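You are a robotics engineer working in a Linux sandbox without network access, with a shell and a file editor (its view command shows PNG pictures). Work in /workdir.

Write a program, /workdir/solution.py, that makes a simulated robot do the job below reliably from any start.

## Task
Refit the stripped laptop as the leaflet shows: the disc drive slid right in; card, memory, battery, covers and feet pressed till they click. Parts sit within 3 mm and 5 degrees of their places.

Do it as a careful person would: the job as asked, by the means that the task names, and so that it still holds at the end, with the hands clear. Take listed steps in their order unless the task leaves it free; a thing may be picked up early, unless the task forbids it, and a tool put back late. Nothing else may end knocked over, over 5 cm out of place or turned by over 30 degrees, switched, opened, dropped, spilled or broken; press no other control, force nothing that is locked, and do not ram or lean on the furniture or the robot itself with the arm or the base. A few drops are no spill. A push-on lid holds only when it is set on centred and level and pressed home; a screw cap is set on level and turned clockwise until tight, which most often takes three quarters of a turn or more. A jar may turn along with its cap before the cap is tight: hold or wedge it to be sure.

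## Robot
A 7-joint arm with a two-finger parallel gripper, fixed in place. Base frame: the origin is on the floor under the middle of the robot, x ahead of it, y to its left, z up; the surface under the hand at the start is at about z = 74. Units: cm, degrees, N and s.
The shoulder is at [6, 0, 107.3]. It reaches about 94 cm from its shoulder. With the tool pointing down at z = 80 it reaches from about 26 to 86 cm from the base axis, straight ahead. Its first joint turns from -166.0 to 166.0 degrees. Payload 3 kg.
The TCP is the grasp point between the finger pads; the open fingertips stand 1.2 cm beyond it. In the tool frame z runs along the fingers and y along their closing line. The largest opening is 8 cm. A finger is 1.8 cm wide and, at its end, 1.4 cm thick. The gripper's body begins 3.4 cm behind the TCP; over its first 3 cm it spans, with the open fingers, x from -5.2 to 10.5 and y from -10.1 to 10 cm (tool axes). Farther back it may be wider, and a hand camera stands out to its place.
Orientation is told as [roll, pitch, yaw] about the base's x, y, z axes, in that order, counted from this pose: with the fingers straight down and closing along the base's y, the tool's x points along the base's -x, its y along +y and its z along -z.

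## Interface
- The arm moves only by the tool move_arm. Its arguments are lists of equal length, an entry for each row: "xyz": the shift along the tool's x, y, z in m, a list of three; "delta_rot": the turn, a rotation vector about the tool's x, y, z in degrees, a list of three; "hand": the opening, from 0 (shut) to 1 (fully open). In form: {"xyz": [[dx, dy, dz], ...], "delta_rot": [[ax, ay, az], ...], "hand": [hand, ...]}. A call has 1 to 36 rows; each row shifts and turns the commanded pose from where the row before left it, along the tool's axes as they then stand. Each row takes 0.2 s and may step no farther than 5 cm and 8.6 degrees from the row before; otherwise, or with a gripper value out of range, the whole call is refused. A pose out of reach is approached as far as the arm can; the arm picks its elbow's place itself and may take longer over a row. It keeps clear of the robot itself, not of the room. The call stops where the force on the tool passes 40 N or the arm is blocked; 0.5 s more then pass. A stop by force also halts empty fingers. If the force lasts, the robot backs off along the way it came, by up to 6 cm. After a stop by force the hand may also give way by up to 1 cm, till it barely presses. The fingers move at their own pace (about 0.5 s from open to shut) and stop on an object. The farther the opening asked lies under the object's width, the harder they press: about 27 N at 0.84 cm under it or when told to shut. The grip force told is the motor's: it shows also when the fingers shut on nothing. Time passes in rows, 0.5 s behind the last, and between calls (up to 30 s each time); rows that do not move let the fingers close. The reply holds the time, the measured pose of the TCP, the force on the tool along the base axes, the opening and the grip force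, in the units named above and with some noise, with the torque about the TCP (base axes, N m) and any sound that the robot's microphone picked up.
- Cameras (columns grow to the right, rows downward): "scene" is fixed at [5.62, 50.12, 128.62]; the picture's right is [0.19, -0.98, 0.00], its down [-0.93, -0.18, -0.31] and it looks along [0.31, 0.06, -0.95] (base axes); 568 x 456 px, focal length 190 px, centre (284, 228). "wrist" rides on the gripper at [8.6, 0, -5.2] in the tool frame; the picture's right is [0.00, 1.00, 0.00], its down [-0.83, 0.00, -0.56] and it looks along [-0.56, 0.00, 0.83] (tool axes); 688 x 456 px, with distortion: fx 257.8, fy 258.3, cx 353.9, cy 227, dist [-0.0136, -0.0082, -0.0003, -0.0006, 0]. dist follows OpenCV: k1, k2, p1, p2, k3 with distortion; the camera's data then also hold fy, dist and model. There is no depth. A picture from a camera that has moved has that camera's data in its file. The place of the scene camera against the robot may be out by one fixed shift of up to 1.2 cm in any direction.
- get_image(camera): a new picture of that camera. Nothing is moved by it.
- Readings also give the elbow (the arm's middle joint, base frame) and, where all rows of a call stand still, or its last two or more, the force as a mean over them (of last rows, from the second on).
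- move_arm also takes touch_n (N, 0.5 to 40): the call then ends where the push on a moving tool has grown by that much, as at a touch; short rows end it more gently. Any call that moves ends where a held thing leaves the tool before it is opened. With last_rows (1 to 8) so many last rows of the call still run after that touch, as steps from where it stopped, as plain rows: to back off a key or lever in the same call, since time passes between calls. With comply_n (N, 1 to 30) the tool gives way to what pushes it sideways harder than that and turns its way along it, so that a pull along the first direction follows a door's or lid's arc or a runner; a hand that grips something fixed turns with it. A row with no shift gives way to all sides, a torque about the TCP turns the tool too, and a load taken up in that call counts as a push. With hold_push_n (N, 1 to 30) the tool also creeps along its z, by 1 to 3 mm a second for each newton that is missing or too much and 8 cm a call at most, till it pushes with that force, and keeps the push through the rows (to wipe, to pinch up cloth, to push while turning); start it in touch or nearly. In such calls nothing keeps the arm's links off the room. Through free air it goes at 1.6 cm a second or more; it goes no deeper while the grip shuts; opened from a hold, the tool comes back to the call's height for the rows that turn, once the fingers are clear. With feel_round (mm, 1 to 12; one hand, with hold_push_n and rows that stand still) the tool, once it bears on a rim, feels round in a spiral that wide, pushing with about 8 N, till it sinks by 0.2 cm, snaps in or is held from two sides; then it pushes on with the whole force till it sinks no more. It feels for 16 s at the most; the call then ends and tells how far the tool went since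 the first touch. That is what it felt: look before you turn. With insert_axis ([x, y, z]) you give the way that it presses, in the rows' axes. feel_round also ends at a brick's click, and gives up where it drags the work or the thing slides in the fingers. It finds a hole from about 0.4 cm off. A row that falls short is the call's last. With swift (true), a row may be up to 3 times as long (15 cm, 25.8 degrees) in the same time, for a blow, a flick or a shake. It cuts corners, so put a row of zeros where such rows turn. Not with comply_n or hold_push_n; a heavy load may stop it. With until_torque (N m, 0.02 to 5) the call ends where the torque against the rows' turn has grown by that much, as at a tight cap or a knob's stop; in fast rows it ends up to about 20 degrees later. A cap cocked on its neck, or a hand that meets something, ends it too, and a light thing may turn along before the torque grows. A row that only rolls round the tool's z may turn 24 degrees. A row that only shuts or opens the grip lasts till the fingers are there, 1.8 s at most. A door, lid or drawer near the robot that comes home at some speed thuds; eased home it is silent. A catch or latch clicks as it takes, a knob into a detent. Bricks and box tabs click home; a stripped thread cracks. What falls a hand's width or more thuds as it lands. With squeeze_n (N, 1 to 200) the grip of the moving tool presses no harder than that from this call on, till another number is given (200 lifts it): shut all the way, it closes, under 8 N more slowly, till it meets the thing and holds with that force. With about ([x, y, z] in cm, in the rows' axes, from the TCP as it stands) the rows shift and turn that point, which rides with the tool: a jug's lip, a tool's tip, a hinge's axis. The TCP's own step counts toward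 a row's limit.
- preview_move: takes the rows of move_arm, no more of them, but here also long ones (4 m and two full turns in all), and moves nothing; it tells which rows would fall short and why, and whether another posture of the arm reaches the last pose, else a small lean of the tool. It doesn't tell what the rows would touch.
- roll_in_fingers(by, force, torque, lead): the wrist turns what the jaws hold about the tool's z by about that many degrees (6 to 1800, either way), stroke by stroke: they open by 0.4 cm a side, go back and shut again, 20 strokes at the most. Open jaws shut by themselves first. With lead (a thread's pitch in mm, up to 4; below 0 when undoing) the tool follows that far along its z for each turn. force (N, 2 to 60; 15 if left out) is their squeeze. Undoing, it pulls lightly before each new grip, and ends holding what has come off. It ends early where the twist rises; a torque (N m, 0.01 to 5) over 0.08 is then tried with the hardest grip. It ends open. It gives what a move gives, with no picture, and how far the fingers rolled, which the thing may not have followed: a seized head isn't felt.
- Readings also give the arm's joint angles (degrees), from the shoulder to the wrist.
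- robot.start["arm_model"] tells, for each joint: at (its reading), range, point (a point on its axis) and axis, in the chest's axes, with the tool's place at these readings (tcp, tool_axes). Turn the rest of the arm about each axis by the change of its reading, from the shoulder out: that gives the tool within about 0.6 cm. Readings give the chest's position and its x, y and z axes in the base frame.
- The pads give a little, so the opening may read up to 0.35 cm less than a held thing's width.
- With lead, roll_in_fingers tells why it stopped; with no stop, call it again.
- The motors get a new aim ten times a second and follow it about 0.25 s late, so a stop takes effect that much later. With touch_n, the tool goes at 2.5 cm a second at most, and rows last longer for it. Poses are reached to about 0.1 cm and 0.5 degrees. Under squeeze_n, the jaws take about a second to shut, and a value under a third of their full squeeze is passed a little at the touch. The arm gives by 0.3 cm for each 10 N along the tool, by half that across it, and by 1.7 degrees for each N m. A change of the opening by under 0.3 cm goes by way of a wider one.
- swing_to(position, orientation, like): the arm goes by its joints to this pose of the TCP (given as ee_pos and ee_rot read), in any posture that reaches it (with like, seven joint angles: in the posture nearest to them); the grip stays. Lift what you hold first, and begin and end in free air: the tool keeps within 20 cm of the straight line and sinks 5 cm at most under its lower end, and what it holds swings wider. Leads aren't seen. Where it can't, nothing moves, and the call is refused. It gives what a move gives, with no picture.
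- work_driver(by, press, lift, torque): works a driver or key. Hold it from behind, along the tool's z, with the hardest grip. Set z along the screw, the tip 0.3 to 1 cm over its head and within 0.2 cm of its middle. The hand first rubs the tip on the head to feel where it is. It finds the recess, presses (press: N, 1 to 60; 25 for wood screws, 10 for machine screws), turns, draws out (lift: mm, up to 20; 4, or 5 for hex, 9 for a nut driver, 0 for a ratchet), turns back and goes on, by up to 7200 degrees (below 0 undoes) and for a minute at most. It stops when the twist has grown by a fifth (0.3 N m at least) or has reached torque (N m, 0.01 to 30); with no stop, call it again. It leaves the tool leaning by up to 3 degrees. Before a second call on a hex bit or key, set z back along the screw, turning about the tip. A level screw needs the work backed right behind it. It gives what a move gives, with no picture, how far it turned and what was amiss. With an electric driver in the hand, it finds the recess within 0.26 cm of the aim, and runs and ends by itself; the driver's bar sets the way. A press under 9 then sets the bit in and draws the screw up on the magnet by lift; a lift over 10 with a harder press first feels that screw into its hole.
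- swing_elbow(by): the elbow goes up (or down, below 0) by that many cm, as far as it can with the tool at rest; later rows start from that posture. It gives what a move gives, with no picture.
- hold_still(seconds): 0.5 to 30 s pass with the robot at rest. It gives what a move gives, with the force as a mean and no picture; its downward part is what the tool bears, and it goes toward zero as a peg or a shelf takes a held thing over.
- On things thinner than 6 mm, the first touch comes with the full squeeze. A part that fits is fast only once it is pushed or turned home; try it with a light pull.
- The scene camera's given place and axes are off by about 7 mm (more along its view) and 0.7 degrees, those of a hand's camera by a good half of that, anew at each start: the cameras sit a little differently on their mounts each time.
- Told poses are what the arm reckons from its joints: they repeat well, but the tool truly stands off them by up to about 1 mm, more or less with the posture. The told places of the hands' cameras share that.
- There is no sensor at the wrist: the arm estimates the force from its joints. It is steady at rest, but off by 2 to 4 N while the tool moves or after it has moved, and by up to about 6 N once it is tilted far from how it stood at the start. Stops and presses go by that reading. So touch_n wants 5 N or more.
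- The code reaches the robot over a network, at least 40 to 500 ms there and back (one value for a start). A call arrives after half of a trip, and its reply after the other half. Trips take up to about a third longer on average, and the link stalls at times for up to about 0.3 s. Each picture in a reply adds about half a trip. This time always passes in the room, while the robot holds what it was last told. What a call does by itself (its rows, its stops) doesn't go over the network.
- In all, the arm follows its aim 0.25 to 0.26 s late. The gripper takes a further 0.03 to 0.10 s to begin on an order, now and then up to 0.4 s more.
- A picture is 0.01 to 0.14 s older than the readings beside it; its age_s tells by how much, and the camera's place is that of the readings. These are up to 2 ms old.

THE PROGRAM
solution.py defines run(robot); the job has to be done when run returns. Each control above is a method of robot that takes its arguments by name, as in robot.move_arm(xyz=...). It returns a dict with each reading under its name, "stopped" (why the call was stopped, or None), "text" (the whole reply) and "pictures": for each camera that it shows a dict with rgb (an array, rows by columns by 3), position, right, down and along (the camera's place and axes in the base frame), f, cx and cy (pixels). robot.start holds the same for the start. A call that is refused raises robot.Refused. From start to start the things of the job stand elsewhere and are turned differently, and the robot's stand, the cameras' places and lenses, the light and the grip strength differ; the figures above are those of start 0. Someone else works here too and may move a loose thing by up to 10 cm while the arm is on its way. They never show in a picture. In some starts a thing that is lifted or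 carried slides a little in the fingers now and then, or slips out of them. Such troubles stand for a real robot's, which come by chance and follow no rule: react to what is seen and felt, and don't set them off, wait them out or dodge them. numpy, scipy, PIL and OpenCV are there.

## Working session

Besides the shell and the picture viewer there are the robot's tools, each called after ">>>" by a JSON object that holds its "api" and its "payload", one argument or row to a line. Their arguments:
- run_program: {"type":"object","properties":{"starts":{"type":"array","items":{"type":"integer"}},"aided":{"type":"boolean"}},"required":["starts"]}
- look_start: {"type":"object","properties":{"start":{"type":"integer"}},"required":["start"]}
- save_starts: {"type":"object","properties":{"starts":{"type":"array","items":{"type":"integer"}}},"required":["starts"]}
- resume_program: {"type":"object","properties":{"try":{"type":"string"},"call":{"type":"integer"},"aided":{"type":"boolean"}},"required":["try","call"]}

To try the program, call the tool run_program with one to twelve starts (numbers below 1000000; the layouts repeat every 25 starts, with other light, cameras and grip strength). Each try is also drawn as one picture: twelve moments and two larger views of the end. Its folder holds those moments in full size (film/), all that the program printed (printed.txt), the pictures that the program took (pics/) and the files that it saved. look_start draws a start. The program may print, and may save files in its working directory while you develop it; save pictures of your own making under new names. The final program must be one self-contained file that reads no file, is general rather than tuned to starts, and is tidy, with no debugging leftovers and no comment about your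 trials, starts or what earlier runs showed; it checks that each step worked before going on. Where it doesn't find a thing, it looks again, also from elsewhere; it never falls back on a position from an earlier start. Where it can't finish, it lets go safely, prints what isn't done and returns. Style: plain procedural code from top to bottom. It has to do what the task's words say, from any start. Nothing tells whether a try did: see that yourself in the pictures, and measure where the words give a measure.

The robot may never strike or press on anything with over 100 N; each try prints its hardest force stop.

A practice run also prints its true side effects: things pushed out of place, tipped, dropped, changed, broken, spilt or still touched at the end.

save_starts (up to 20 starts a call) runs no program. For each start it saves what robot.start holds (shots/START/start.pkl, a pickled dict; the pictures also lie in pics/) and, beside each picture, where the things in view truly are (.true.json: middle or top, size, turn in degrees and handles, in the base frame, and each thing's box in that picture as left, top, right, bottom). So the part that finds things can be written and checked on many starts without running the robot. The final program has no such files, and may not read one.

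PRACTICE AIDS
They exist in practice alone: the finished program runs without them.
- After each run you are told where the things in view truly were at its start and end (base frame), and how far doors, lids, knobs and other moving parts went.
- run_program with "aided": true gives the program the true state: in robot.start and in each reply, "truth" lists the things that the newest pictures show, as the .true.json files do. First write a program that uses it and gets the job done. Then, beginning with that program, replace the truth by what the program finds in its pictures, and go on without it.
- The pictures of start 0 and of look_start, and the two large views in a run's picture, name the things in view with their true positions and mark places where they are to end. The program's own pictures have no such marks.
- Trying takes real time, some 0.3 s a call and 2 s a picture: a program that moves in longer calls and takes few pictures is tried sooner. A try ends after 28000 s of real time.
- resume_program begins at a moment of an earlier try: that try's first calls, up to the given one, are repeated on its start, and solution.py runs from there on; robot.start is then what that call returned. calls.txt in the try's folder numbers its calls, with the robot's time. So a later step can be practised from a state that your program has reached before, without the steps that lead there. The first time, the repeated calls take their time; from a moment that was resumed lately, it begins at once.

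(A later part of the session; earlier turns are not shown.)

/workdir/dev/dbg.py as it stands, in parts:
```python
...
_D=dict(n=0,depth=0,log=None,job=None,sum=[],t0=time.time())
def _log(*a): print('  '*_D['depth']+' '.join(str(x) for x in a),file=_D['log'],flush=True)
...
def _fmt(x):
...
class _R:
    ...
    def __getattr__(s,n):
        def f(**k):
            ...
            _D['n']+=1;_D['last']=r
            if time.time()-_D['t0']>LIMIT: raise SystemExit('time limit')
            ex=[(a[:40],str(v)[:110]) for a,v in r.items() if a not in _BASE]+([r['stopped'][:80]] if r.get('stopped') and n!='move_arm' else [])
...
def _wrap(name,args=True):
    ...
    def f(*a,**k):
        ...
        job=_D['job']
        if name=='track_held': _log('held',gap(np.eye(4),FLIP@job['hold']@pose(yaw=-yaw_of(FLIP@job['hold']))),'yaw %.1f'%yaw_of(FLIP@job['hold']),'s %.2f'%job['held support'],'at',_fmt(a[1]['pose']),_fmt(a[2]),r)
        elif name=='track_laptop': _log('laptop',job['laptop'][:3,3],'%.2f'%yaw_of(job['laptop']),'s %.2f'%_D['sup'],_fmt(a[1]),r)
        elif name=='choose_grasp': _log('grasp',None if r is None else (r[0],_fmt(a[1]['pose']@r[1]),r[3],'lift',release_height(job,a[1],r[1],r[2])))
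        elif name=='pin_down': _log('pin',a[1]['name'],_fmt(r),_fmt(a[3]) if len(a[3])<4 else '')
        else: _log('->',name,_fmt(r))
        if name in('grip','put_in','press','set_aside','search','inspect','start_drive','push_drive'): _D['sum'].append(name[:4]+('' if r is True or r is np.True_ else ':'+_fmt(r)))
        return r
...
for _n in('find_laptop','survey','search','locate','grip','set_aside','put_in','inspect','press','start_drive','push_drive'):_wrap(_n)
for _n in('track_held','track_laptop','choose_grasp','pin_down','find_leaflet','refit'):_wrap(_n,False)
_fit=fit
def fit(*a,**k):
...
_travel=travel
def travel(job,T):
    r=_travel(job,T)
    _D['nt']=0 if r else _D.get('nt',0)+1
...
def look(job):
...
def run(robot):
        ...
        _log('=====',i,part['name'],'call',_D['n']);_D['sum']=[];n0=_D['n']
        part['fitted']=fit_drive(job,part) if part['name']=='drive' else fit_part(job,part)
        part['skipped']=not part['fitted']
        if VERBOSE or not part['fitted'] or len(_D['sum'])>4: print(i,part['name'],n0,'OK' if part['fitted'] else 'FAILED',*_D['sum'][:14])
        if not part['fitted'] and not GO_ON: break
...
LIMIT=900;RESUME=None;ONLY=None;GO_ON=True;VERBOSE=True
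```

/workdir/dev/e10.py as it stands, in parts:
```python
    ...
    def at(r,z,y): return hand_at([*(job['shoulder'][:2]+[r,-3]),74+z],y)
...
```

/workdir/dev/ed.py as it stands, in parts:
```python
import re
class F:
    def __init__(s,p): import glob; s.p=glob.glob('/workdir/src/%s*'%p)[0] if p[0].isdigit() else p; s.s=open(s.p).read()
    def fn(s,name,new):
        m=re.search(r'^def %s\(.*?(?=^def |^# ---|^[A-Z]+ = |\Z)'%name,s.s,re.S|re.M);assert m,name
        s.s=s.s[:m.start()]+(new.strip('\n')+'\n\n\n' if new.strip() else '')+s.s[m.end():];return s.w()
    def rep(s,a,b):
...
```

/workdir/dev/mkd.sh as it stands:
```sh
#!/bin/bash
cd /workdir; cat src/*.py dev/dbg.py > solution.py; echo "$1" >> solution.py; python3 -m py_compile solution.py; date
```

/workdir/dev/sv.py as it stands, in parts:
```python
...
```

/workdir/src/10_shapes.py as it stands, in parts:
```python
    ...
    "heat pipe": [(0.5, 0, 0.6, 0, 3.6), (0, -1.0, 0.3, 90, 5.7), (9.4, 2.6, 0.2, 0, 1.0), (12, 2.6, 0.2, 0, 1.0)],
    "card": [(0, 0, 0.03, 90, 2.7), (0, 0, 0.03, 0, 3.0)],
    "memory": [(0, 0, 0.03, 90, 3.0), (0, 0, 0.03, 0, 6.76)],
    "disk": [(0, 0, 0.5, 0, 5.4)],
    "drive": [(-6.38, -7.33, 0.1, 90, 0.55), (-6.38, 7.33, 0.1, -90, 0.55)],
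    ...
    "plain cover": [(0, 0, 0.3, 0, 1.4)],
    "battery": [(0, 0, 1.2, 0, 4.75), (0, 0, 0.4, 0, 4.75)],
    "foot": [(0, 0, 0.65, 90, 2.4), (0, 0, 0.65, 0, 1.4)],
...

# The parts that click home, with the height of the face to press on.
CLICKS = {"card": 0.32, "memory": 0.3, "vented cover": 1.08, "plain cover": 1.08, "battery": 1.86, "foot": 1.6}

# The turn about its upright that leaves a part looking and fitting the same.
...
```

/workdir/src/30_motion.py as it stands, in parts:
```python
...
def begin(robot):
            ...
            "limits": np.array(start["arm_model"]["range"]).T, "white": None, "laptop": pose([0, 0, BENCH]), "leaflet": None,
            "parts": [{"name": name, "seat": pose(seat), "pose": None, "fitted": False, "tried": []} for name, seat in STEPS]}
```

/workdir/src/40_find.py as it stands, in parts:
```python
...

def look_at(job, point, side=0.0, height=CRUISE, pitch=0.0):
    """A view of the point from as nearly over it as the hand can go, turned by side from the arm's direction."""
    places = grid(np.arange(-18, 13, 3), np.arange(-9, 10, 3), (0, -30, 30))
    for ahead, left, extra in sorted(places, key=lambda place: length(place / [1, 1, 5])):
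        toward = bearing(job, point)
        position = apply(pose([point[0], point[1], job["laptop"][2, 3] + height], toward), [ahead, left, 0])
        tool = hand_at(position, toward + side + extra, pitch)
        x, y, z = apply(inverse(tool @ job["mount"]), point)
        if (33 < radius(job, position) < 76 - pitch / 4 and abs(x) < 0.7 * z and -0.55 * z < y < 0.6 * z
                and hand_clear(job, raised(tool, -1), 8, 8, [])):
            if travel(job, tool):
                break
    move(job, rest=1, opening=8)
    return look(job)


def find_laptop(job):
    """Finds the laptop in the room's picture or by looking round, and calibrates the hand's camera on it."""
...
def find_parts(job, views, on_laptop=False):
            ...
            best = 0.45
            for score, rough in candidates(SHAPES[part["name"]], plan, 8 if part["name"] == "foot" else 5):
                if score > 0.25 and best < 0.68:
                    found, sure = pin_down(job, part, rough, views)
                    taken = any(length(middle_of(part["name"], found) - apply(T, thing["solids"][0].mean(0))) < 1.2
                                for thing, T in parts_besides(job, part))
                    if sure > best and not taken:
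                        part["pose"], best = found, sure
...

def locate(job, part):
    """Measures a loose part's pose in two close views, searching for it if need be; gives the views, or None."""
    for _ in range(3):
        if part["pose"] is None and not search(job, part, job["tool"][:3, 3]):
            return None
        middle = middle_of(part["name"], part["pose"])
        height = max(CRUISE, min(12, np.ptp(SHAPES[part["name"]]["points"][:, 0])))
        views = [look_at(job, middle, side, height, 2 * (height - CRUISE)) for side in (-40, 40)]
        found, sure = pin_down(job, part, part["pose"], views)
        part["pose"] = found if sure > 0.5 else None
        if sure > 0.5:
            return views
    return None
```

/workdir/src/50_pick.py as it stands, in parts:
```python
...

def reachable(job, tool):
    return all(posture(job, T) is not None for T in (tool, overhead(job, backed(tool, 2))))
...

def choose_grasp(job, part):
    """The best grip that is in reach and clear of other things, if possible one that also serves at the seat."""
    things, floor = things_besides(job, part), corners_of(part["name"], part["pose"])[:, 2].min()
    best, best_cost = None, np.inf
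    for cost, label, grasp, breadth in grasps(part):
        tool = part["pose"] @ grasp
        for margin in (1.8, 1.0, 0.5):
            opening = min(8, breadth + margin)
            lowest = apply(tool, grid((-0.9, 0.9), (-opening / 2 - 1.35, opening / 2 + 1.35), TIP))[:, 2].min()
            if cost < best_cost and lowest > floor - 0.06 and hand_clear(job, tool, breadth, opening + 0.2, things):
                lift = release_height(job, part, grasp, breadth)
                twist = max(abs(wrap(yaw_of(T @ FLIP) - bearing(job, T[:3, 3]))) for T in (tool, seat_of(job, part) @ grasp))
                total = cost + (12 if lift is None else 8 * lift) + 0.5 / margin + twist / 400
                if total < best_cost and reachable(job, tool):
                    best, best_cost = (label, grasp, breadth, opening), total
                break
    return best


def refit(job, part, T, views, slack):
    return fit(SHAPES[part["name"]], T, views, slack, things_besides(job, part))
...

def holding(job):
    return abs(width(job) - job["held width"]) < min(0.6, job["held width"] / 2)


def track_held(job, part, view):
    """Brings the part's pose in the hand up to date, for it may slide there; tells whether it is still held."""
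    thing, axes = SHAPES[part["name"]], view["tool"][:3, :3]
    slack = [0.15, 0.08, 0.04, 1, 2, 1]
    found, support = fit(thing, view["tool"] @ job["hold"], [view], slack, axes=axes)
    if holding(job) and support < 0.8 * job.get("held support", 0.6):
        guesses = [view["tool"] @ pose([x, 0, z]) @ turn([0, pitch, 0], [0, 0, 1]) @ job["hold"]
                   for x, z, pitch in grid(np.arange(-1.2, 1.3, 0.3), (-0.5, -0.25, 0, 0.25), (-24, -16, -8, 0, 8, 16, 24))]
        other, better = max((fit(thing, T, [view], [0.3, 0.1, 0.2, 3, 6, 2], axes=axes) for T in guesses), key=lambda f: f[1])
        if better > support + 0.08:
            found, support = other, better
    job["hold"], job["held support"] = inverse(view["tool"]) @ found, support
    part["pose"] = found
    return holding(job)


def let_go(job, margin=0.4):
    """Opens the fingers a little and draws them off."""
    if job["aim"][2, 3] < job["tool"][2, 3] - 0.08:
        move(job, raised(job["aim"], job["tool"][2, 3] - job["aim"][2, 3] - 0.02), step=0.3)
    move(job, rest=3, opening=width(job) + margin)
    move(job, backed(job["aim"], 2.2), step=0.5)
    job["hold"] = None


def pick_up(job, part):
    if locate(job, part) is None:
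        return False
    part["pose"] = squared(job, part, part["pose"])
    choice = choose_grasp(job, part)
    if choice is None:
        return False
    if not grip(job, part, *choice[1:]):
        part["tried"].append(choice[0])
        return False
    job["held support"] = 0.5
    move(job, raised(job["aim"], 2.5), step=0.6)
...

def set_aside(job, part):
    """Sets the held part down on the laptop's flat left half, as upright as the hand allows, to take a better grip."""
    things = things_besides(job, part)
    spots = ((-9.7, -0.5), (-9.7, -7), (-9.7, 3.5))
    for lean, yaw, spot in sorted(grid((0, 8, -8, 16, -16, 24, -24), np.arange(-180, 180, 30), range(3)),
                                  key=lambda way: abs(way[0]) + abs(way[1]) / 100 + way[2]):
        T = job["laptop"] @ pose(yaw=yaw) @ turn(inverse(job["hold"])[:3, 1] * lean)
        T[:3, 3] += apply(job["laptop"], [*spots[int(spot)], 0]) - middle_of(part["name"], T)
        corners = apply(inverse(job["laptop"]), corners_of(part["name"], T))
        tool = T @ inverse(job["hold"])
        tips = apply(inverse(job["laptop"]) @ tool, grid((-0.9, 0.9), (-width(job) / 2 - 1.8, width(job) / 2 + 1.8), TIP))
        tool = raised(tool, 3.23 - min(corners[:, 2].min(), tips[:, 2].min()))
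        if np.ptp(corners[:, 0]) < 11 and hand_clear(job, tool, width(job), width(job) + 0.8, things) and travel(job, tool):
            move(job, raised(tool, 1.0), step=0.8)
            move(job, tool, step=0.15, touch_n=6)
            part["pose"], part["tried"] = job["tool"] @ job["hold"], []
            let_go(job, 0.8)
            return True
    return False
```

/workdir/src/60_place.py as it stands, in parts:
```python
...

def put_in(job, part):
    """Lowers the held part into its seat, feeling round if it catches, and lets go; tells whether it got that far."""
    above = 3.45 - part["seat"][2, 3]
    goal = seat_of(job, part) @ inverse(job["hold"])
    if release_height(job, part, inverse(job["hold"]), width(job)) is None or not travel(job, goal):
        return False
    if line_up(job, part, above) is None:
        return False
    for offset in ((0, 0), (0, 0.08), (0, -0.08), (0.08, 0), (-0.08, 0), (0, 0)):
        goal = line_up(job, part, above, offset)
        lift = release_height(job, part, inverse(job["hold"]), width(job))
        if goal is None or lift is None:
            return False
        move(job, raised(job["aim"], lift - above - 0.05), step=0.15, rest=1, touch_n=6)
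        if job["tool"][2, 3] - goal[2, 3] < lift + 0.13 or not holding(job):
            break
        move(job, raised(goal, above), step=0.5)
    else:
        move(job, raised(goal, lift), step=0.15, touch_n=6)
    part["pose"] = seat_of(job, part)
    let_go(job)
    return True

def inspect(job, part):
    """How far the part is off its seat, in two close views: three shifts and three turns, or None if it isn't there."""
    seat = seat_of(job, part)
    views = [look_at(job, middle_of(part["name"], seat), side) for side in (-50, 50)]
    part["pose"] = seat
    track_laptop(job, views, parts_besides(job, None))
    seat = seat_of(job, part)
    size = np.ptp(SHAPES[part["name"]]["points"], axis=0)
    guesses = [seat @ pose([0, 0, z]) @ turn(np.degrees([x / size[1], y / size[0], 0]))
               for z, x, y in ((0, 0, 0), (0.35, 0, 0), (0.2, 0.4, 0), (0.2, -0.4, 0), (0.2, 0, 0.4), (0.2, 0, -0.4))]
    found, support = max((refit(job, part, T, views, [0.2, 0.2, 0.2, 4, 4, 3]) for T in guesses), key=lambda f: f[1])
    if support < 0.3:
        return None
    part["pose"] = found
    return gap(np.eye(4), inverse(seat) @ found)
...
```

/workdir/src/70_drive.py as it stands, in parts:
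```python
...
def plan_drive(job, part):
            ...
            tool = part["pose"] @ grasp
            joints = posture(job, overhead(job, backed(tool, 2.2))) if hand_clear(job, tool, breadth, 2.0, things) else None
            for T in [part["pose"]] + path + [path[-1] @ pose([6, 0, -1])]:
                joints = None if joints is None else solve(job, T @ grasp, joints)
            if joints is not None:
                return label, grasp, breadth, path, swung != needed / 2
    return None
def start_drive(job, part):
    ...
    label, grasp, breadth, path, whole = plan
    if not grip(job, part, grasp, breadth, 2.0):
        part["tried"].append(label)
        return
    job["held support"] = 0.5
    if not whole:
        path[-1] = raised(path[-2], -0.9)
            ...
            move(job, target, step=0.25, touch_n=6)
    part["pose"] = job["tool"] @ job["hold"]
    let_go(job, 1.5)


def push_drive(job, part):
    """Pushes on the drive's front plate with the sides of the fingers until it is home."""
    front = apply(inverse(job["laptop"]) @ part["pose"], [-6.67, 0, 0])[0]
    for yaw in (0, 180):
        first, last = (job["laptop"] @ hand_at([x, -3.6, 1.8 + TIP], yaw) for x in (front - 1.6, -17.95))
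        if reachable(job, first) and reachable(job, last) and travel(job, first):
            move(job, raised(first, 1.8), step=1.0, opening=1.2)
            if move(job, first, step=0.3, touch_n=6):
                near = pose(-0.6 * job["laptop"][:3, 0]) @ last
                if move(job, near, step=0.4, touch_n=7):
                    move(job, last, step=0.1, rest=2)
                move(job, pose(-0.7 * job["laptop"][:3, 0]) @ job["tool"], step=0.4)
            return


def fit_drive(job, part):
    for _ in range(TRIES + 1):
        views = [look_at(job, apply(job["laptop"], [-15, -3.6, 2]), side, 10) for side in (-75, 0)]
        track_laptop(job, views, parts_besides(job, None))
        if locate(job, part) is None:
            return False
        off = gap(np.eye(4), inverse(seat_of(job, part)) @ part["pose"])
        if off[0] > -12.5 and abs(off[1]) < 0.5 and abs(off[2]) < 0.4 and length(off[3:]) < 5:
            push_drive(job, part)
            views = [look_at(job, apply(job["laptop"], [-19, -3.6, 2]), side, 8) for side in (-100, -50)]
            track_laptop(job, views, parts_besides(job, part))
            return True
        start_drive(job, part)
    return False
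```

```bash
cd /workdir && python3 - <<'E'
exec(open('dev/ed.py').read())
f=F('10')
f.rep('''"card": [(0, 0, 0.03, 90, 2.7), (0, 0, 0.03, 0, 3.0)],''','''"card": [(0, 0, 0.07, 90, 2.7), (0, 0, 0.03, 0, 3.0)],''')
f.rep('''"disk": [(0, 0, 0.5, 0, 5.4)],''','''"disk": [(0, 0, 0.45, 0, 5.4)],''')
f.rep('''[(0, 0, 1.2, 0, 4.75), (0, 0, 0.4, 0, 4.75)]''','''[(0, 0, 1.15, 0, 4.75)]''')
f.rep('''# The parts that click home, with the height of the face to press on.
CLICKS = {"card": 0.32, "memory": 0.3, "vented cover": 1.08, "plain cover": 1.08, "battery": 1.86, "foot": 1.6}
''','''# The parts that click home.
CLICKS = ("card", "memory", "vented cover", "plain cover", "battery", "foot")
''')
f=F('50')
f.fn('backed','')
f.fn('reachable','''
def ease_of(job, tool):
    """How easily the arm brings the tool down to this pose: from 0, not at all, to 7."""
    return posture(job, *way_down(job, backed(tool, 2.2), CRUISE), tool)[1]
''')
f.fn('release_height','''
def entry_height(part):
    """A height over the seat at which the part is clear of the seat's walls."""
    return 2.1 if part["name"] == "battery" else 1.0 if part["name"] == "disk" else 0.8


def release_height(job, part, grasp, breadth):
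    """How far over its seat the fingers have room to let go of the part; None if they can't bring it near enough."""
    tool, things = seat_of(job, part) @ grasp, things_besides(job, part)
    for lift in np.arange(0, entry_height(part) - 0.1, 0.04):
        if hand_clear(job, raised(tool, lift), breadth, breadth + 0.45, things):
            return lift
    return None
''')
f.fn('choose_grasp','''
def choose_grasp(job, part):
    """The best grip that is in reach and clear of other things, if possible one that also serves at the seat."""
    things, floor = things_besides(job, part), corners_of(part["name"], part["pose"])[:, 2].min()
    best, best_cost = None, np.inf
    for cost, label, grasp, breadth in grasps(part):
        tool, seated = part["pose"] @ grasp, seat_of(job, part) @ grasp
        for margin in (1.8, 1.0, 0.5):
            opening = min(8, breadth + margin)
            lowest = apply(tool, grid((-0.9, 0.9), (-opening / 2 - 1.35, opening / 2 + 1.35), TIP))[:, 2].min()
            if cost < best_cost and lowest > floor - 0.06 and hand_clear(job, tool, breadth, opening + 0.2, things):
                here, there, lift = ease_of(job, tool), ease_of(job, seated), release_height(job, part, grasp, breadth)
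                twist = max(abs(wrap(yaw_of(T @ FLIP) - bearing(job, T[:3, 3]))) for T in (tool, seated))
                total = cost + 0.5 / margin + twist / 400 + (7 - here) / 6
                total += 12 if lift is None or not there else 4 * lift / entry_height(part) + (7 - there) / 6
                if total < best_cost and here:
                    best, best_cost = (label, grasp, breadth, opening), total
                break
    return best
''')
f.fn('grip','''
def grip(job, part, label, grasp, breadth, opening):
    """Goes down to the part, checking that it is still there, and shuts the fingers; tells whether they hold it."""
    hover = backed(part["pose"] @ grasp, 2.2)
    part["tried"].append(label)
    if not travel(job, hover, part["pose"] @ grasp) or not move(job, hover, step=1.0, opening=opening, rest=1):
        return False
    found, support = refit(job, part, part["pose"], [look(job)], [0.1, 0.1, 0.01, 0.1, 0.1, 0.7])
    if support < 0.35:
        part["tried"].pop()
        return False
    part["pose"], target = found, found @ grasp
    if ease_in(job, target, target[:3, 2], 0.55, give=0.15) < 0.15:
        hold = inverse(job["tool"]) @ found
        hold[1, 3] = inverse(grasp)[1, 3]
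        move(job, rest=3, opening=0)
        if max(0.15, 0.75 * breadth - 0.2) < width(job) < breadth + 0.15:
            job.update({"held": part, "hold": hold, "held width": width(job), "held support": 0.5})
            part["tried"].pop()
            return True
        move(job, rest=2, opening=opening)
    move(job, backed(job["tool"], 2.5), step=0.6)
    return False
''')
f.fn('holding','''
def holding(job):
    """Whether the part is still in the fingers; if it has slipped out, its place is no longer known."""
    if job["hold"] is not None and width(job) < min(0.2, job["held width"] / 2):
        job["hold"] = job["held"]["pose"] = None
    return job["hold"] is not None
''')
f.fn('track_held','''
def track_held(job, part, view):
    """Brings the part's pose in the hand up to date, for it may slide there; tells whether it is still held well."""
    if not holding(job):
        return False
    thing, axes = SHAPES[part["name"]], view["tool"][:3, :3]
    found, support = fit(thing, view["tool"] @ job["hold"], [view], [0.15, 0.08, 0.04, 0.4, 2, 1], axes=axes)
    if support < 0.8 * job["held support"]:
        guesses = [view["tool"] @ pose([x, 0, z]) @ turn([0, pitch, 0], [0, 0, 1]) @ job["hold"]
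                   for x, z, pitch in grid(np.arange(-1.2, 1.3, 0.3), (-0.5, -0.25, 0, 0.25), (-24, -16, -8, 0, 8, 16, 24))]
        other, better = max((fit(thing, T, [view], [0.3, 0.1, 0.2, 3, 6, 2], axes=axes) for T in guesses), key=lambda f: f[1])
        if better > support + 0.08:
            found, support = other, better
    job["hold"], job["held support"], part["pose"] = inverse(view["tool"]) @ found, support, found
    return support > 0.25 and abs(width(job) - job["held width"]) < 0.7
''')
f.fn('let_go','''
def let_go(job, margin=0.4):
    """Eases off, opens the fingers a little and draws them off."""
    if job["aim"][2, 3] < job["tool"][2, 3] - 0.15:
        move(job, raised(job["aim"], job["tool"][2, 3] - job["aim"][2, 3] - 0.08), step=0.3)
    move(job, rest=3, opening=width(job) + margin)
    move(job, backed(job["aim"], 2.2), step=0.5)
    job["hold"] = None
''')
f.fn('pick_up','''
def pick_up(job, part):
    if not locate(job, part):
        return False
    part["pose"] = squared(job, part, part["pose"])
    choice = choose_grasp(job, part)
    if choice is None or not grip(job, part, *choice):
        return False
    move(job, raised(job["aim"], 2.0), step=0.5)
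    return track_held(job, part, look(job))
''')
f.fn('set_aside','''
def set_aside(job, part):
    """Sets the held part down on the laptop's flat left half, as upright as the hand allows, to take a better grip."""
    things, spots = things_besides(job, part), ((-9.7, -0.5), (-9.7, -7), (-9.7, 3.5))
    for lean, yaw, spot in sorted(grid((0, 8, -8, 16, -16, 24, -24), np.arange(-180, 180, 30), range(3)),
                                  key=lambda way: abs(way[0]) + abs(way[1]) / 100 + way[2]):
        if not holding(job):
            return
        T = job["laptop"] @ pose(yaw=yaw) @ turn(inverse(job["hold"])[:3, 1] * lean)
        T[:3, 3] += apply(job["laptop"], [*spots[int(spot)], 0]) - middle_of(part["name"], T)
        corners = apply(inverse(job["laptop"]), corners_of(part["name"], T))
        tool = T @ inverse(job["hold"])
        tips = apply(inverse(job["laptop"]) @ tool, grid((-0.9, 0.9), (-width(job) / 2 - 1.8, width(job) / 2 + 1.8), TIP))
        tool = raised(tool, 3.23 - min(corners[:, 2].min(), tips[:, 2].min()))
        if np.ptp(corners[:, 0]) < 11 and hand_clear(job, tool, width(job), width(job) + 0.8, things) and travel(job, tool):
            ease_in(job, tool, DOWN, 0.55, give=0.12)
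            break
    else:
        move(job, raised(job["aim"], job["laptop"][2, 3] + TIP - job["aim"][2, 3]), step=0.3, touch_n=6)
    if holding(job):
        part["pose"], part["tried"] = job["tool"] @ job["hold"], []
        let_go(job, 0.8)
''')
f=F('60')
f.fn('line_up','''
def line_up(job, part):
    """Looks at the held part and the laptop; gives the tool's pose that seats the part and the height to let go at."""
    view = look(job)
    if not track_held(job, part, view) or not track_laptop(job, [view], parts_besides(job, None)):
        return None, None
    grasp = inverse(job["hold"])
    return seat_of(job, part) @ grasp, release_height(job, part, grasp, width(job) + 0.1)
''')
f.fn('put_in','''
def put_in(job, part):
    """Lowers the held part into its seat, feeling round if it catches, and lets go; tells whether it got that far."""
    above, clicks, grasp = entry_height(part), job["clicks"], inverse(job["hold"])
    if release_height(job, part, grasp, width(job) + 0.1) is None or not travel(job, seat_of(job, part) @ grasp):
        return False
    goal, lift = line_up(job, part)
    for x, y in ((0, 0), (0, 0), (0, 0.08), (0, -0.08), (0.08, 0), (-0.08, 0), (0, 0)):
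        if lift is not None:
            move(job, raised(goal, above + 0.1), step=0.5, rest=1, touch_n=8 if job["aim"][2, 3] > goal[2, 3] + above else 40)
            goal, lift = line_up(job, part)
        if lift is None:
            return False
        beyond = 0.0 if lift else 0.28 if part["name"] in CLICKS else 0.05
        left = ease_in(job, pose(job["laptop"][:3, :2] @ [x, y]) @ goal, DOWN, above, lift - beyond, give=0.25)
        if job["clicks"] > clicks or left < lift + 0.14 or not holding(job):
            break
    let_go(job)
    part["pose"] = seat_of(job, part)
    return True
''')
f.fn('inspect','''
def inspect(job, part):
    """How far the part is off its seat, in two close views: three shifts and three turns, or None if it isn't there."""
    views = [look_at(job, middle_of(part["name"], seat_of(job, part)), side) for side in (-50, 50)]
    track_laptop(job, views, parts_besides(job, None))
    seat, size = seat_of(job, part), np.ptp(SHAPES[part["name"]]["points"], axis=0)
    guesses = [seat @ pose([0, 0, z]) @ turn(np.degrees([x / size[1], y / size[0], 0])) for z, x, y in
               ((0, 0, 0), (0.3, 0, 0), (0.6, 0, 0), (0.2, 0.4, 0), (0.2, -0.4, 0), (0.2, 0, 0.4), (0.2, 0, -0.4))]
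    found, support = max((refit(job, part, T, views, [0.2, 0.2, 0.2, 4, 4, 3]) for T in guesses), key=lambda f: f[1])
    if support < 0.35:
        return None
    part["pose"] = found
    return gap(np.eye(4), inverse(seat) @ found)
''')
f.fn('press','''
def press(job, part, give):
    """Presses on the part's middle with the shut fingers, and rubs it round a little unless it clicks."""
    top, clicks = SHAPES[part["name"]]["solids"][:2, 1, 2].max() + 0.03, job["clicks"]
    tools = [seat_of(job, part) @ hand_at([0, 0, top + TIP], GRIPS[part["name"]][0][3] + flip) for flip in (0, 180)]
    tool = max(tools, key=lambda tool: ease_of(job, tool))
    if travel(job, tool) and move(job, rest=2, opening=0):
        ease_in(job, tool, DOWN, 0.9, -give, give)
        if job["clicks"] == clicks:
            move(job, *[pose([x, y, 0]) @ job["aim"] for x, y in circle(0, 0, 0.16)[::2] + [(0, 0)]], step=0.1)
        move(job, raised(tool, 2), step=0.5)
''')
f.fn('fit_part','''
def secure(job, part, clicks):
    """Checks that the part sits right and has clicked if it is to, pressing it where it lies in its seat but isn't home."""
    for give in (0.45, 0.7, None) if part["name"] in CLICKS else (0.1, 0.15, None):
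        if job["clicks"] > clicks:
            return True
        off = inspect(job, part)
        if off is None or length(off[:2]) > 0.3 or length(off[3:]) > 14:
            return False
        if part["name"] not in CLICKS and off[2] < 0.13 and length(off[:2]) < 0.2 and length(off[3:]) < 2.5:
            return True
        if give:
            press(job, part, give)
    return False


def fit_part(job, part):
    """Fetches the part, sets it into its seat and secures it; starts afresh from wherever it lies if that fails."""
    for _ in range(TRIES):
        clicks = job["clicks"]
        if pick_up(job, part) and put_in(job, part) and secure(job, part, clicks):
            return True
        if holding(job):
            set_aside(job, part)
    return False
''')
f=F('40')
f.fn('look_at','''
def look_at(job, point, side=0.0, height=CRUISE, pitch=0.0):
    """A view of the point from as nearly over it as the hand can go, turned by side from the arm's direction."""
    toward, attempts = bearing(job, point), 0
    for ahead, left, extra in sorted(grid(np.arange(-18, 16, 3), np.arange(-9, 10, 3), (0, -30, 30)),
                                     key=lambda place: length(place / [1, 1, 5])):
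        position = apply(pose([point[0], point[1], job["laptop"][2, 3] + height], toward), [ahead, left, 0])
        tool = hand_at(position, toward + side + extra, pitch)
        x, y, z = apply(inverse(tool @ job["mount"]), point)
        if (33.5 < radius(job, backed(tool, 21)[:3, 3]) < 76 and abs(x) < 0.7 * z and -0.55 * z < y < 0.6 * z
                and hand_clear(job, raised(tool, -1), 8, 8, [])):
            attempts += 1
            if travel(job, tool) or attempts == 3:
                break
    move(job, rest=1, opening=8)
    return look(job)
''')
f.fn('locate','''
def locate(job, part):
    """Measures a loose part's pose in two close views, searching for it if need be; tells whether it was found."""
    for _ in range(3):
        if part["pose"] is None and not search(job, part, job["tool"][:3, 3]):
            return False
        middle = middle_of(part["name"], part["pose"])
        height = max(CRUISE, min(12, np.ptp(SHAPES[part["name"]]["points"][:, 0])))
        views = [look_at(job, middle, side, height, 2 * (height - CRUISE)) for side in (-40, 40)]
        part["pose"], sure = pin_down(job, part, part["pose"], views)
        if sure > 0.55:
            return True
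        part["pose"] = None
        part["not at"].append(middle)
    return False
''')
f.rep('''                    taken = any(length(middle_of(part["name"], found) - apply(T, thing["solids"][0].mean(0))) < 1.2
                                for thing, T in parts_besides(job, part))
                    if sure > best and not taken:''','''                    taken = [apply(T, thing["solids"][0].mean(0)) for thing, T in parts_besides(job, part)]
                    sure -= 0.15 * sum(length(middle_of(part["name"], found) - point) < 1.2 for point in part["not at"] + 9 * taken)
                    if sure > best:''')
f.rep('8 if part["name"] == "foot" else 5','16 if part["name"] == "foot" else 5')
F('30').rep('''"fitted": False, "tried": []} for name, seat in STEPS]}''','''"fitted": False, "tried": [], "not at": []}
                      for name, seat in STEPS]}''')
f=F('70')
f.rep('''    if not grip(job, part, grasp, breadth, 2.0):
        part["tried"].append(label)
        return
    job["held support"] = 0.5
''','''    if not grip(job, part, label, grasp, breadth, 2.0):
        return
''')
f.rep('''            joints = posture(job, overhead(job, backed(tool, 2.2))) if hand_clear(job, tool, breadth, 2.0, things) else None
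            for T in [part["pose"]] + path + [path[-1] @ pose([6, 0, -1])]:
                joints = None if joints is None else solve(job, T @ grasp, joints)
            if joints is not None:
''','''            tools = [T @ grasp for T in [part["pose"]] + path + [path[-1] @ pose([6, 0, -1])]]
            if hand_clear(job, tool, breadth, 2.0, things) and posture(job, *way_down(job, tool, CRUISE), *tools)[1]:
''')
f.rep('''    part["pose"] = job["tool"] @ job["hold"]
    let_go(job, 1.5)''','''    if holding(job):
        part["pose"] = job["tool"] @ job["hold"]
        let_go(job, 1.5)''')
f.fn('push_drive','''
def push_drive(job, part):
    """Pushes on the drive's front plate with the sides of the fingers; tells whether it is home then."""
    front = apply(inverse(job["laptop"]) @ part["pose"], [-6.67, 0, 0])[0]
    for yaw in (0, 180):
        first, last = (job["laptop"] @ hand_at([x, -3.6, 1.8 + TIP], yaw) for x in (front - 1.6, -18.12))
        if travel(job, first, last) and move(job, raised(first, 1.8), step=1.0, opening=1.2):
            if not move(job, first, step=0.3, touch_n=6):
                return False
            ease_in(job, last, job["laptop"][:3, 0], 0.4, -0.12, give=0.12)
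            pushed = job["tool"]
            move(job, pose(-0.7 * job["laptop"][:3, 0]) @ pushed, step=0.4)
            part["pose"] = part["pose"] @ pose([apply(inverse(part["pose"]), pushed[:3, 3])[0] + 7.57, 0, 0])
            views = [look_at(job, apply(job["laptop"], [-18, -3.6, 2]), side, 8) for side in (-90, -20)]
            track_laptop(job, views, parts_besides(job, None))
            part["pose"], support = refit(job, part, part["pose"], views, [0.2, 0.05, 0.02, 0.1, 0.1, 0.2])
            return support > 0.3 and length(gap(seat_of(job, part), part["pose"])[:2]) < 0.22
    return False
''')
f.fn('fit_drive','''
def fit_drive(job, part):
    for _ in range(TRIES + 1):
        views = [look_at(job, apply(job["laptop"], [-15, -3.6, 2]), side, 10) for side in (-75, 0)]
        track_laptop(job, views, parts_besides(job, None))
        if locate(job, part):
            off = gap(np.eye(4), inverse(seat_of(job, part)) @ part["pose"])
            if off[0] < -12.5 or abs(off[1]) > 0.5 or abs(off[2]) > 0.4 or length(off[3:]) > 5:
                start_drive(job, part)
            elif push_drive(job, part):
                return True
    return False
''')
f=F('dev/dbg.py')
f.rep('''def travel(job,T):
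    r=_travel(job,T)''','''def travel(job,T,*l):
    r=_travel(job,T,*l)''')
f.rep("if name=='track_held': _log(","if name=='track_held' and job['hold'] is None: _log('LOST')\n        elif name=='track_held': _log(")
f.rep("for _n in('track_held','track_laptop','choose_grasp','pin_down','find_leaflet','refit')","for _n in('track_held','track_laptop','choose_grasp','pin_down','find_leaflet','refit','ease_in')")
f.rep("        else: _log('->',name,_fmt(r))\n","        elif name=='ease_in': _log('ease_in',_fmt(a[1]),a[3:],'left %.2f'%r)\n        else: _log('->',name,_fmt(r))\n")
f.rep("            if time.time()-_D['t0']>LIMIT","            if 'left the tool' in str(r.get('stopped'))+r['text']: _D['sum'].append('SLIP#%d'%_D['n'])\n            if r.get('heard'): _D['sum'].append(r['heard'])\n            if time.time()-_D['t0']>LIMIT")
f.rep("len(_D['sum'])>4","len(_D['sum'])>5")
E
dev/mkd.sh "TRIES=3;LIMIT=2400"
```

```text
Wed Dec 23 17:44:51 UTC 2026
```

>>> {"api": "run_program", "payload": {
  "starts": [21,4],
  "aided": true
}}

```text
start 21: the program ran to its end; ended at 1533 s after 1077 calls; force stops 0; side effects: none; picture: runs/018_start21/film.png
truly, at the start (base frame, cm): laptop processor middle [31.2, -14.4, 75.5], turned -89.0 degrees; heat pipe middle [58.7, 40.3, 75.9], turned -90.0 degrees; laptop fan middle [31.3, -22.5, 75.8], turned -90.0 degrees; small solid-state disk middle [40.7, -29.2, 75.7], turned 0.0 degrees; slim disc drive middle [36.5, 37.1, 76.2], turned -90.0 degrees; wireless card middle [31.3, -30.0, 75.5], turned -90.0 degrees; laptop memory stick middle [40.1, -14.6, 75.4], turned -84.0 degrees; laptop memory stick middle [40.6, -21.9, 75.4], turned -99.0 degrees; long battery pack middle [36.1, 58.1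, 75.1], turned -157.0 degrees; vented bay cover middle [49.7, 37.2, 75.8], turned -90.0 degrees; plain bay cover middle [56.6, -21.5, 75.8], turned -92.0 degrees; push-in foot middle [33.0, -36.9, 74.8], turned -137.0 degrees; push-in foot middle [47.8, -18.9, 75.1], turned 180.0 degrees; stripped laptop middle [43.5, 9.0, 75.6], turned -90.0 degrees
truly, at the end (base frame, cm): slim disc drive middle [39.7, 19.4, 76.1], turned -91.0 degrees; laptop memory stick middle [40.7, -10.8, 74.4], turned 86.0 degrees; long battery pack middle [52.2, 8.7, 76.4], turned -91.0 degrees; vented bay cover middle [44.3, 2.2, 77.5], turned -91.0 degrees; plain bay cover middle [36.1, 2.3, 77.5], turned -91.0 degrees; push-in foot middle [51.9, -4.8, 77.5], turned -91.0 degrees; push-in foot middle [52.2, 22.2, 77.5], turned -90.0 degrees; stripped laptop middle [43.2, 8.8, 75.6], turned -91.0 degrees; leaflet middle [79.9, 13.6, 87.3], turned -90.0 degrees
0 processor 38 OK grip put_ insp:[ 0.03 -0.03  0.05 -0.52 -1.03  0.05]
1 fan 76 OK grip put_ insp:[ 0.03 -0.18 -0.02 -1.09 -0.99 -0.87]
2 heat pipe 116 OK grip put_:False set_:None grip put_ insp:[ 0.03 -0.08  0.07 -0.07 -0.12  0.14]
3 card 178 FAILED grip SLIP#196 put_:False sear:False sear:False
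4 memory 297 FAILED grip SLIP#315 put_:False sear:False sear:False
5 memory 416 OK grip snap put_
6 disk 451 OK grip put_ insp:[ 0.   -0.01  0.05 -0.47 -0.28  0.22]
7 drive 491 OK grip star:None grip star:None grip star:None push
8 vented cover 619 OK grip snap put_
9 plain cover 651 OK grip snap put_
10 battery 684 OK grip put_ insp:[-0.02  0.09  0.23 -2.2  -0.63  0.02] pres:None insp:[-0.04  0.18  0.2  -1.93 -0.97 -0.12] pres:None insp:[-0.03  0.15  0.18 -3.42 -0.07 -0.5 ] grip put_:False set_:None grip put_ insp:[-0.04 -0.05  0.51 -2.34  1.46 -0.02] snap
11 foot 978 OK grip snap put_
12 foot 1009 OK sear grip snap put_
fitted 11 clicks 6 calls 1077 t 1532.4 real 1294 L [43.23  8.71 74.02] -90.65

start 4: the program ran to its end; ended at 1605 s after 1099 calls; force stops 1, the hardest at 40 N; side effects: none; picture: runs/018_start4/film.png
truly, at the start (base frame, cm): laptop processor middle [43.6, 15.8, 75.5], turned -50.0 degrees; heat pipe middle [23.7, 73.6, 75.9], turned -45.0 degrees; laptop fan middle [49.4, 9.9, 75.8], turned -41.0 degrees; small solid-state disk middle [60.0, 11.7, 75.7], turned 45.0 degrees; slim disc drive middle [10.2, 55.6, 76.2], turned -45.0 degrees; wireless card middle [54.0, 4.5, 75.5], turned -45.0 degrees; laptop memory stick middle [49.8, 20.9, 75.4], turned -30.0 degrees; laptop memory stick middle [55.6, 18.1, 75.4], turned -47.0 degrees; long battery pack middle [-2.6, 69.1, 75.2], turned -150.0 degrees; vented bay cover middle [19.4, 65.0, 75.8], turned -45.0 degrees; plain bay cover middle [65.5, 28.5, 75.8], turned -45.0 degrees; push-in foot middle [55.7, 27.4, 75.1], turned -50.0 degrees; push-in foot middle [57.3, 41.5, 74.8], turned 179.0 degrees; stripped laptop middle [35.0, 40.7, 75.6], turned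 -45.0 degrees
truly, at the end (base frame, cm): laptop processor middle [38.3, 38.4, 76.1], turned -45.0 degrees; heat pipe middle [30.5, 42.1, 77.6], turned 25.0 degrees; laptop fan middle [45.1, 30.3, 76.2], turned -45.0 degrees; small solid-state disk middle [40.1, 25.0, 76.5], turned -45.0 degrees; slim disc drive middle [19.7, 50.1, 76.2], turned -43.0 degrees; wireless card middle [41.1, 33.5, 76.4], turned -46.0 degrees; long battery pack middle [43.6, 44.9, 76.3], turned -45.0 degrees; vented bay cover middle [25.9, 47.5, 77.8], turned -137.0 degrees; plain bay cover middle [35.6, 29.6, 77.6], turned -45.0 degrees; push-in foot middle [33.7, 54.2, 77.7], turned -46.0 degrees; push-in foot middle [52.6, 34.8, 77.5], turned 135.0 degrees; stripped laptop middle [36.8, 38.2, 75.6], turned -45.0 degrees; leaflet middle [58.3, 67.4, 87.3], turned -51.0 degrees
0 processor 35 OK grip put_ insp:[ 0.06  0.03 -0.04  1.04  0.28 -0.08]
1 fan 70 OK grip put_ insp:[ 0.08 -0.04 -0.1   0.16 -0.36 -0.43]
2 heat pipe 104 FAILED grip put_:False set_:None grip put_:False set_:None grip put_:False set_:None
3 card 187 OK grip put_ insp:[ 0.01  0.04  0.07  0.48 -0.75 -1.4 ] snap pres:None
4 memory 230 OK grip put_ insp:[0.   0.03 0.06 0.79 0.22 0.25] snap pres:None
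5 memory 271 OK grip put_ insp:[ 0.03 -0.04  0.08  0.33  1.13  0.19] snap pres:None
6 disk 315 OK grip put_ insp:[ 0.08  0.01 -0.04 -0.45  0.18  0.47]
7 drive 348 FAILED grip:False star:None grip:False star:None grip:False star:None grip star:None
8 vented cover 434 FAILED grip put_:False set_:None grip SLIP#477 put_:False sear:False
9 plain cover 527 FAILED grip put_ insp:[-0.03  0.05  0.22  2.79  0.07  0.13] pres:None insp:[-0.01  0.04  0.21  3.3  -0.1  -0.05] pres:None insp:[-0.02  0.01  0.26  2.86 -0.26 -0.29] sear sear sear sear:False
10 battery 707 FAILED grip put_ insp:[-0.03 -0.02  0.23  4.41  0.32  0.48] pres:None insp:[-0.06  0.02  0.02  1.41 -0.49 -0.17] pres:None insp:None grip put_ insp:None grip put_ insp:[ 0.04  0.08  0.26 -1.28 -0.24  0.04] pres:None
11 foot 943 OK grip snap put_
12 foot 976 FAILED sear grip put_ insp:[ -0.01  -0.06   0.08 -16.33  -0.79  -0.6 ] sear
fitted 7 clicks 4 calls 1099 t 1605.0 real 1480 L [36.84 38.17 73.99] -45.62
```

```bash
cd /workdir; cat > dev/lg.sh <<'E'
#!/bin/bash
# usage: lg.sh run from to
awk -v a=$2 -v b=$3 '{ if (match($0,/#[0-9]+ /)) n=substr($0,RSTART+1,RLENGTH-2)+0; if (n>=a && n<=b) print }' /workdir/runs/$1*/log.txt | sed -E 's/ +/ /g; s/\[ /[/g; s/; the commanded pose is now.*//' | cut -c1-${W:-150}
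E
chmod +x dev/lg.sh; dev/lg.sh 018_start21 184 206; dev/lg.sh 018_start21 303 322
```

```text
 #184 mo t283 [39. -11.94 7.5 0.2 0.2 80.19] F [1.4 -0.6 -0.1] w 7.97
 pin card ([39.01 -12.02 1.34 -0.7 -0.44 -0.14],0.91) (v182,v185)
-> locate True
grasp (0, '[39. -12. 2.64 -0.44 0.7 89.86]', 4.5, 'lift', np.float64(0.36))
grip card 0 [9.11 -43.33 -72.71 0. 0. -179.71] 2.70 4.50
 #187 mo t288 [39. -12.01 4.8 -0.6 0.6 89.89] F [0.9 -2.2 -0.5] w 4.46
 -> refit ([39. -11.95 1.34 -0.7 -0.43 -0. ],0.91)
 #189 mo t290 [38.99 -11.93 3.17 -0.6 0.6 89.89] F [1.2 -0.1 -0.8] w 4.46
 #190 mo t291 [39.01 -11.92 2.93 -0.6 0.6 89.89] F [0.4 -0.9 -1. ] w 4.46
 #191 mo t292 [38.99 -11.94 2.63 -0.6 0.6 89.89] F [0.6 -0.8 -1. ] w 4.46
 ease_in [38.99 -11.94 2.64 -0.43 0.7 90. ] (0.55,) left -0.02
 #192 mo t294 [38.99 -11.95 2.63 -0.6 0.6 89.89] F [0.5 -0.8 -1. ] w 2.59
-> grip True
#193 mo t295 [38.94 -11.94 4.6 -0.6 0.6 89.89] F [-0.2 -0.1 -1.8] w 2.59
held [0.01 -0.01 -1.27 0.07 -0.64 -0. ] yaw -89.8 s 0.89 at [38.99 -11.95 3.34 0.05 -0.55 0.1 ] v194 True
put_in card
 #195 mo t297 [38.94 -11.9 6.02 -0.6 0.6 89.89] F [-0.5 -0.7 -2.7] w 2.59
 #196 sw t299 [23.34 -4.26 6.05 -0.3 0.8 89.99] F [-0.3 -1. -1.8] w 0.0 the held thing left the tool
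 no travel [6.29 -0.3 3.47 -0.07 0.64 89.81] the held thing left the tool
-> put_in False
locate card
 search card [39. -14.43 80.06]
 #197 mo t300 [23.33 -4.29 7.47 -0.2 0.8 89.99] F [-1.1 -1.1 -1. ] w 0.0
 #200 mo t304 [23.32 -4.23 13.04 0.1 20. 31.47] F [-1.1 0.8 0.8] w 7.99
 #203 mo t307 [23.36 -4.26 13.07 0.1 20. 101.67] F [-1.9 -0.4 -0.6] w 7.99
 survey -25
 #206 mo t311 [-0.04 6.02 14. -0.1 -0.1 76.89] F [-0.6 -1.8 -0.8] w 7.99
 -> find_leaflet True
 #303 mo t449 [30.84 -2.72 7.49 -0.1 0.3 97.89] F [0.7 1.3 0.9] w 7.99
 pin memory ([30.84 -2.77 1.35 -0.44 0.02 -8.92],0.88) (v301,v304)
-> locate True
grasp (0, '[30.84 -2.76 2.61 0.02 0.44 81.08]', 4.8, 'lift', np.float64(0.24))
grip memory 0 [9.11 -43.33 -72.75 0. 0. -179.71] 3.00 4.80
 #306 mo t454 [30.88 -2.76 4.8 0. 0.2 81.09] F [-1.7 -0.9 -0.5] w 4.78
 -> refit ([30.82 -2.79 1.35 -0.46 0.02 -8.86],0.81)
 #308 mo t456 [30.87 -2.78 3.17 -0.1 0.2 81.09] F [-1.1 -0.1 -0.5] w 4.78
 #309 mo t457 [30.86 -2.77 2.91 -0.1 0.2 81.09] F [-0.7 -0.2 -0.3] w 4.78
 #310 mo t458 [30.85 -2.8 2.65 -0.1 0.2 81.09] F [-1.1 -0.5 -0.3] w 4.78
 ease_in [30.82 -2.78 2.61 0.02 0.46 81.14] (0.55,) left 0.04
 #311 mo t460 [30.85 -2.8 2.64 -0.1 0.2 81.09] F [-1.1 -0.7 -0.3] w 2.89
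-> grip True
#312 mo t462 [30.86 -2.79 4.65 0. 0.2 81.09] F [-0.7 -0.2 -0.5] w 2.89
held [0.09 0.01 -1.33 0.05 0.09 -0. ] yaw -90.1 s 0.74 at [30.89 -2.7 3.31 -0.31 0. -9.04] v313 True
put_in memory
 #314 mo t463 [30.87 -2.78 6.19 0.1 0.6 81.09] F [-1.1 -0. 0. ] w 2.89
 #315 sw t465 [17.67 -2.67 6.23 -0.4 0.2 85.69] F [-0.3 -1.8 -0.2] w 0.0 the held thing left the tool
 no travel [5.21 -7.1 3.63 -0.05 -0.09 90.1 ] the held thing left the tool
-> put_in False
locate memory
 search memory [40.62 -8.77 80.24]
 #316 mo t466 [17.74 -2.71 7.52 -0.3 0.1 85.59] F [-0.7 -1.1 -1.5] w 0.0
 #319 mo t470 [17.68 -2.67 13.04 0.1 20. 41.17] F [-0.4 1.3 0.3] w 7.99
 #322 mo t474 [17.69 -2.65 12.98 0.1 20.2 111.07] F [1.3 -0.1 -0.2] w 7.99
 survey -25
```

```bash
cd /workdir && cat > dev/tr.py <<'E'
import pickle,glob,sys,numpy as np
np.set_printoptions(suppress=True,precision=2)
# usage: tr.py run word n...
for n in sys.argv[3:]:
    fs=sorted(glob.glob(f'/workdir/runs/{sys.argv[1]}*/v*.pkl'),key=lambda f:abs(int(f.split('/v')[-1][:-4])-int(n)-.3))
    d=pickle.load(open(fs[0],'rb'));L=d['job']['laptop'];yl=np.degrees(np.arctan2(L[1,0],L[0,0]))
    for t in d['truth'] or []:
        if any(w in t['name'] for w in sys.argv[2].split(',')): print(fs[0].split('/')[-1],t['name'],(np.array(t['centre'])-L[:3,3])@L[:3,:3],'yaw %.0f'%((t['yaw']-yl+180)%360-180),'tilt',t['tilt'],np.array(t['foot_top_z'])-74,{k:v for k,v in t.items() if k not in('name','centre','yaw','tilt','size','foot_top_z','box')} or '')
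E
python3 dev/tr.py 018_start21 card,memory 201 204 320 323; python3 dev/sv.py 018_start21 201 204 320 323
```

```text
v201.pkl wireless card [23.31 -3.96  1.69] yaw 0 tilt 0 [1.6 1.9] 
v201.pkl laptop memory stick [23.51 -3.16  1.39] yaw 6 tilt 0 [1.3 1.6] 
v201.pkl laptop memory stick [30.8  -2.62  1.39] yaw -9 tilt 0 [1.3 1.6] 
v204.pkl wireless card [23.31 -3.96  1.69] yaw 0 tilt 0 [1.6 1.9] 
v204.pkl laptop memory stick [23.51 -3.16  1.39] yaw 6 tilt 0 [1.3 1.6] 
v204.pkl laptop memory stick [30.8  -2.62  1.39] yaw -9 tilt 0 [1.3 1.6] 
v320.pkl wireless card [23.31 -3.96  1.69] yaw 0 tilt 0 [1.6 1.9] 
v320.pkl laptop memory stick [23.51 -3.16  1.39] yaw 6 tilt 0 [1.3 1.6] 
v320.pkl laptop memory stick [19.7  -2.58  0.39] yaw 176 tilt 180 [0.3 0.6] 
v323.pkl wireless card [23.31 -3.96  1.69] yaw 0 tilt 0 [1.6 1.9] 
v323.pkl laptop memory stick [23.51 -3.16  1.39] yaw 6 tilt 0 [1.3 1.6] 
v323.pkl laptop memory stick [19.7  -2.58  0.39] yaw 176 tilt 180 [0.3 0.6] 
```

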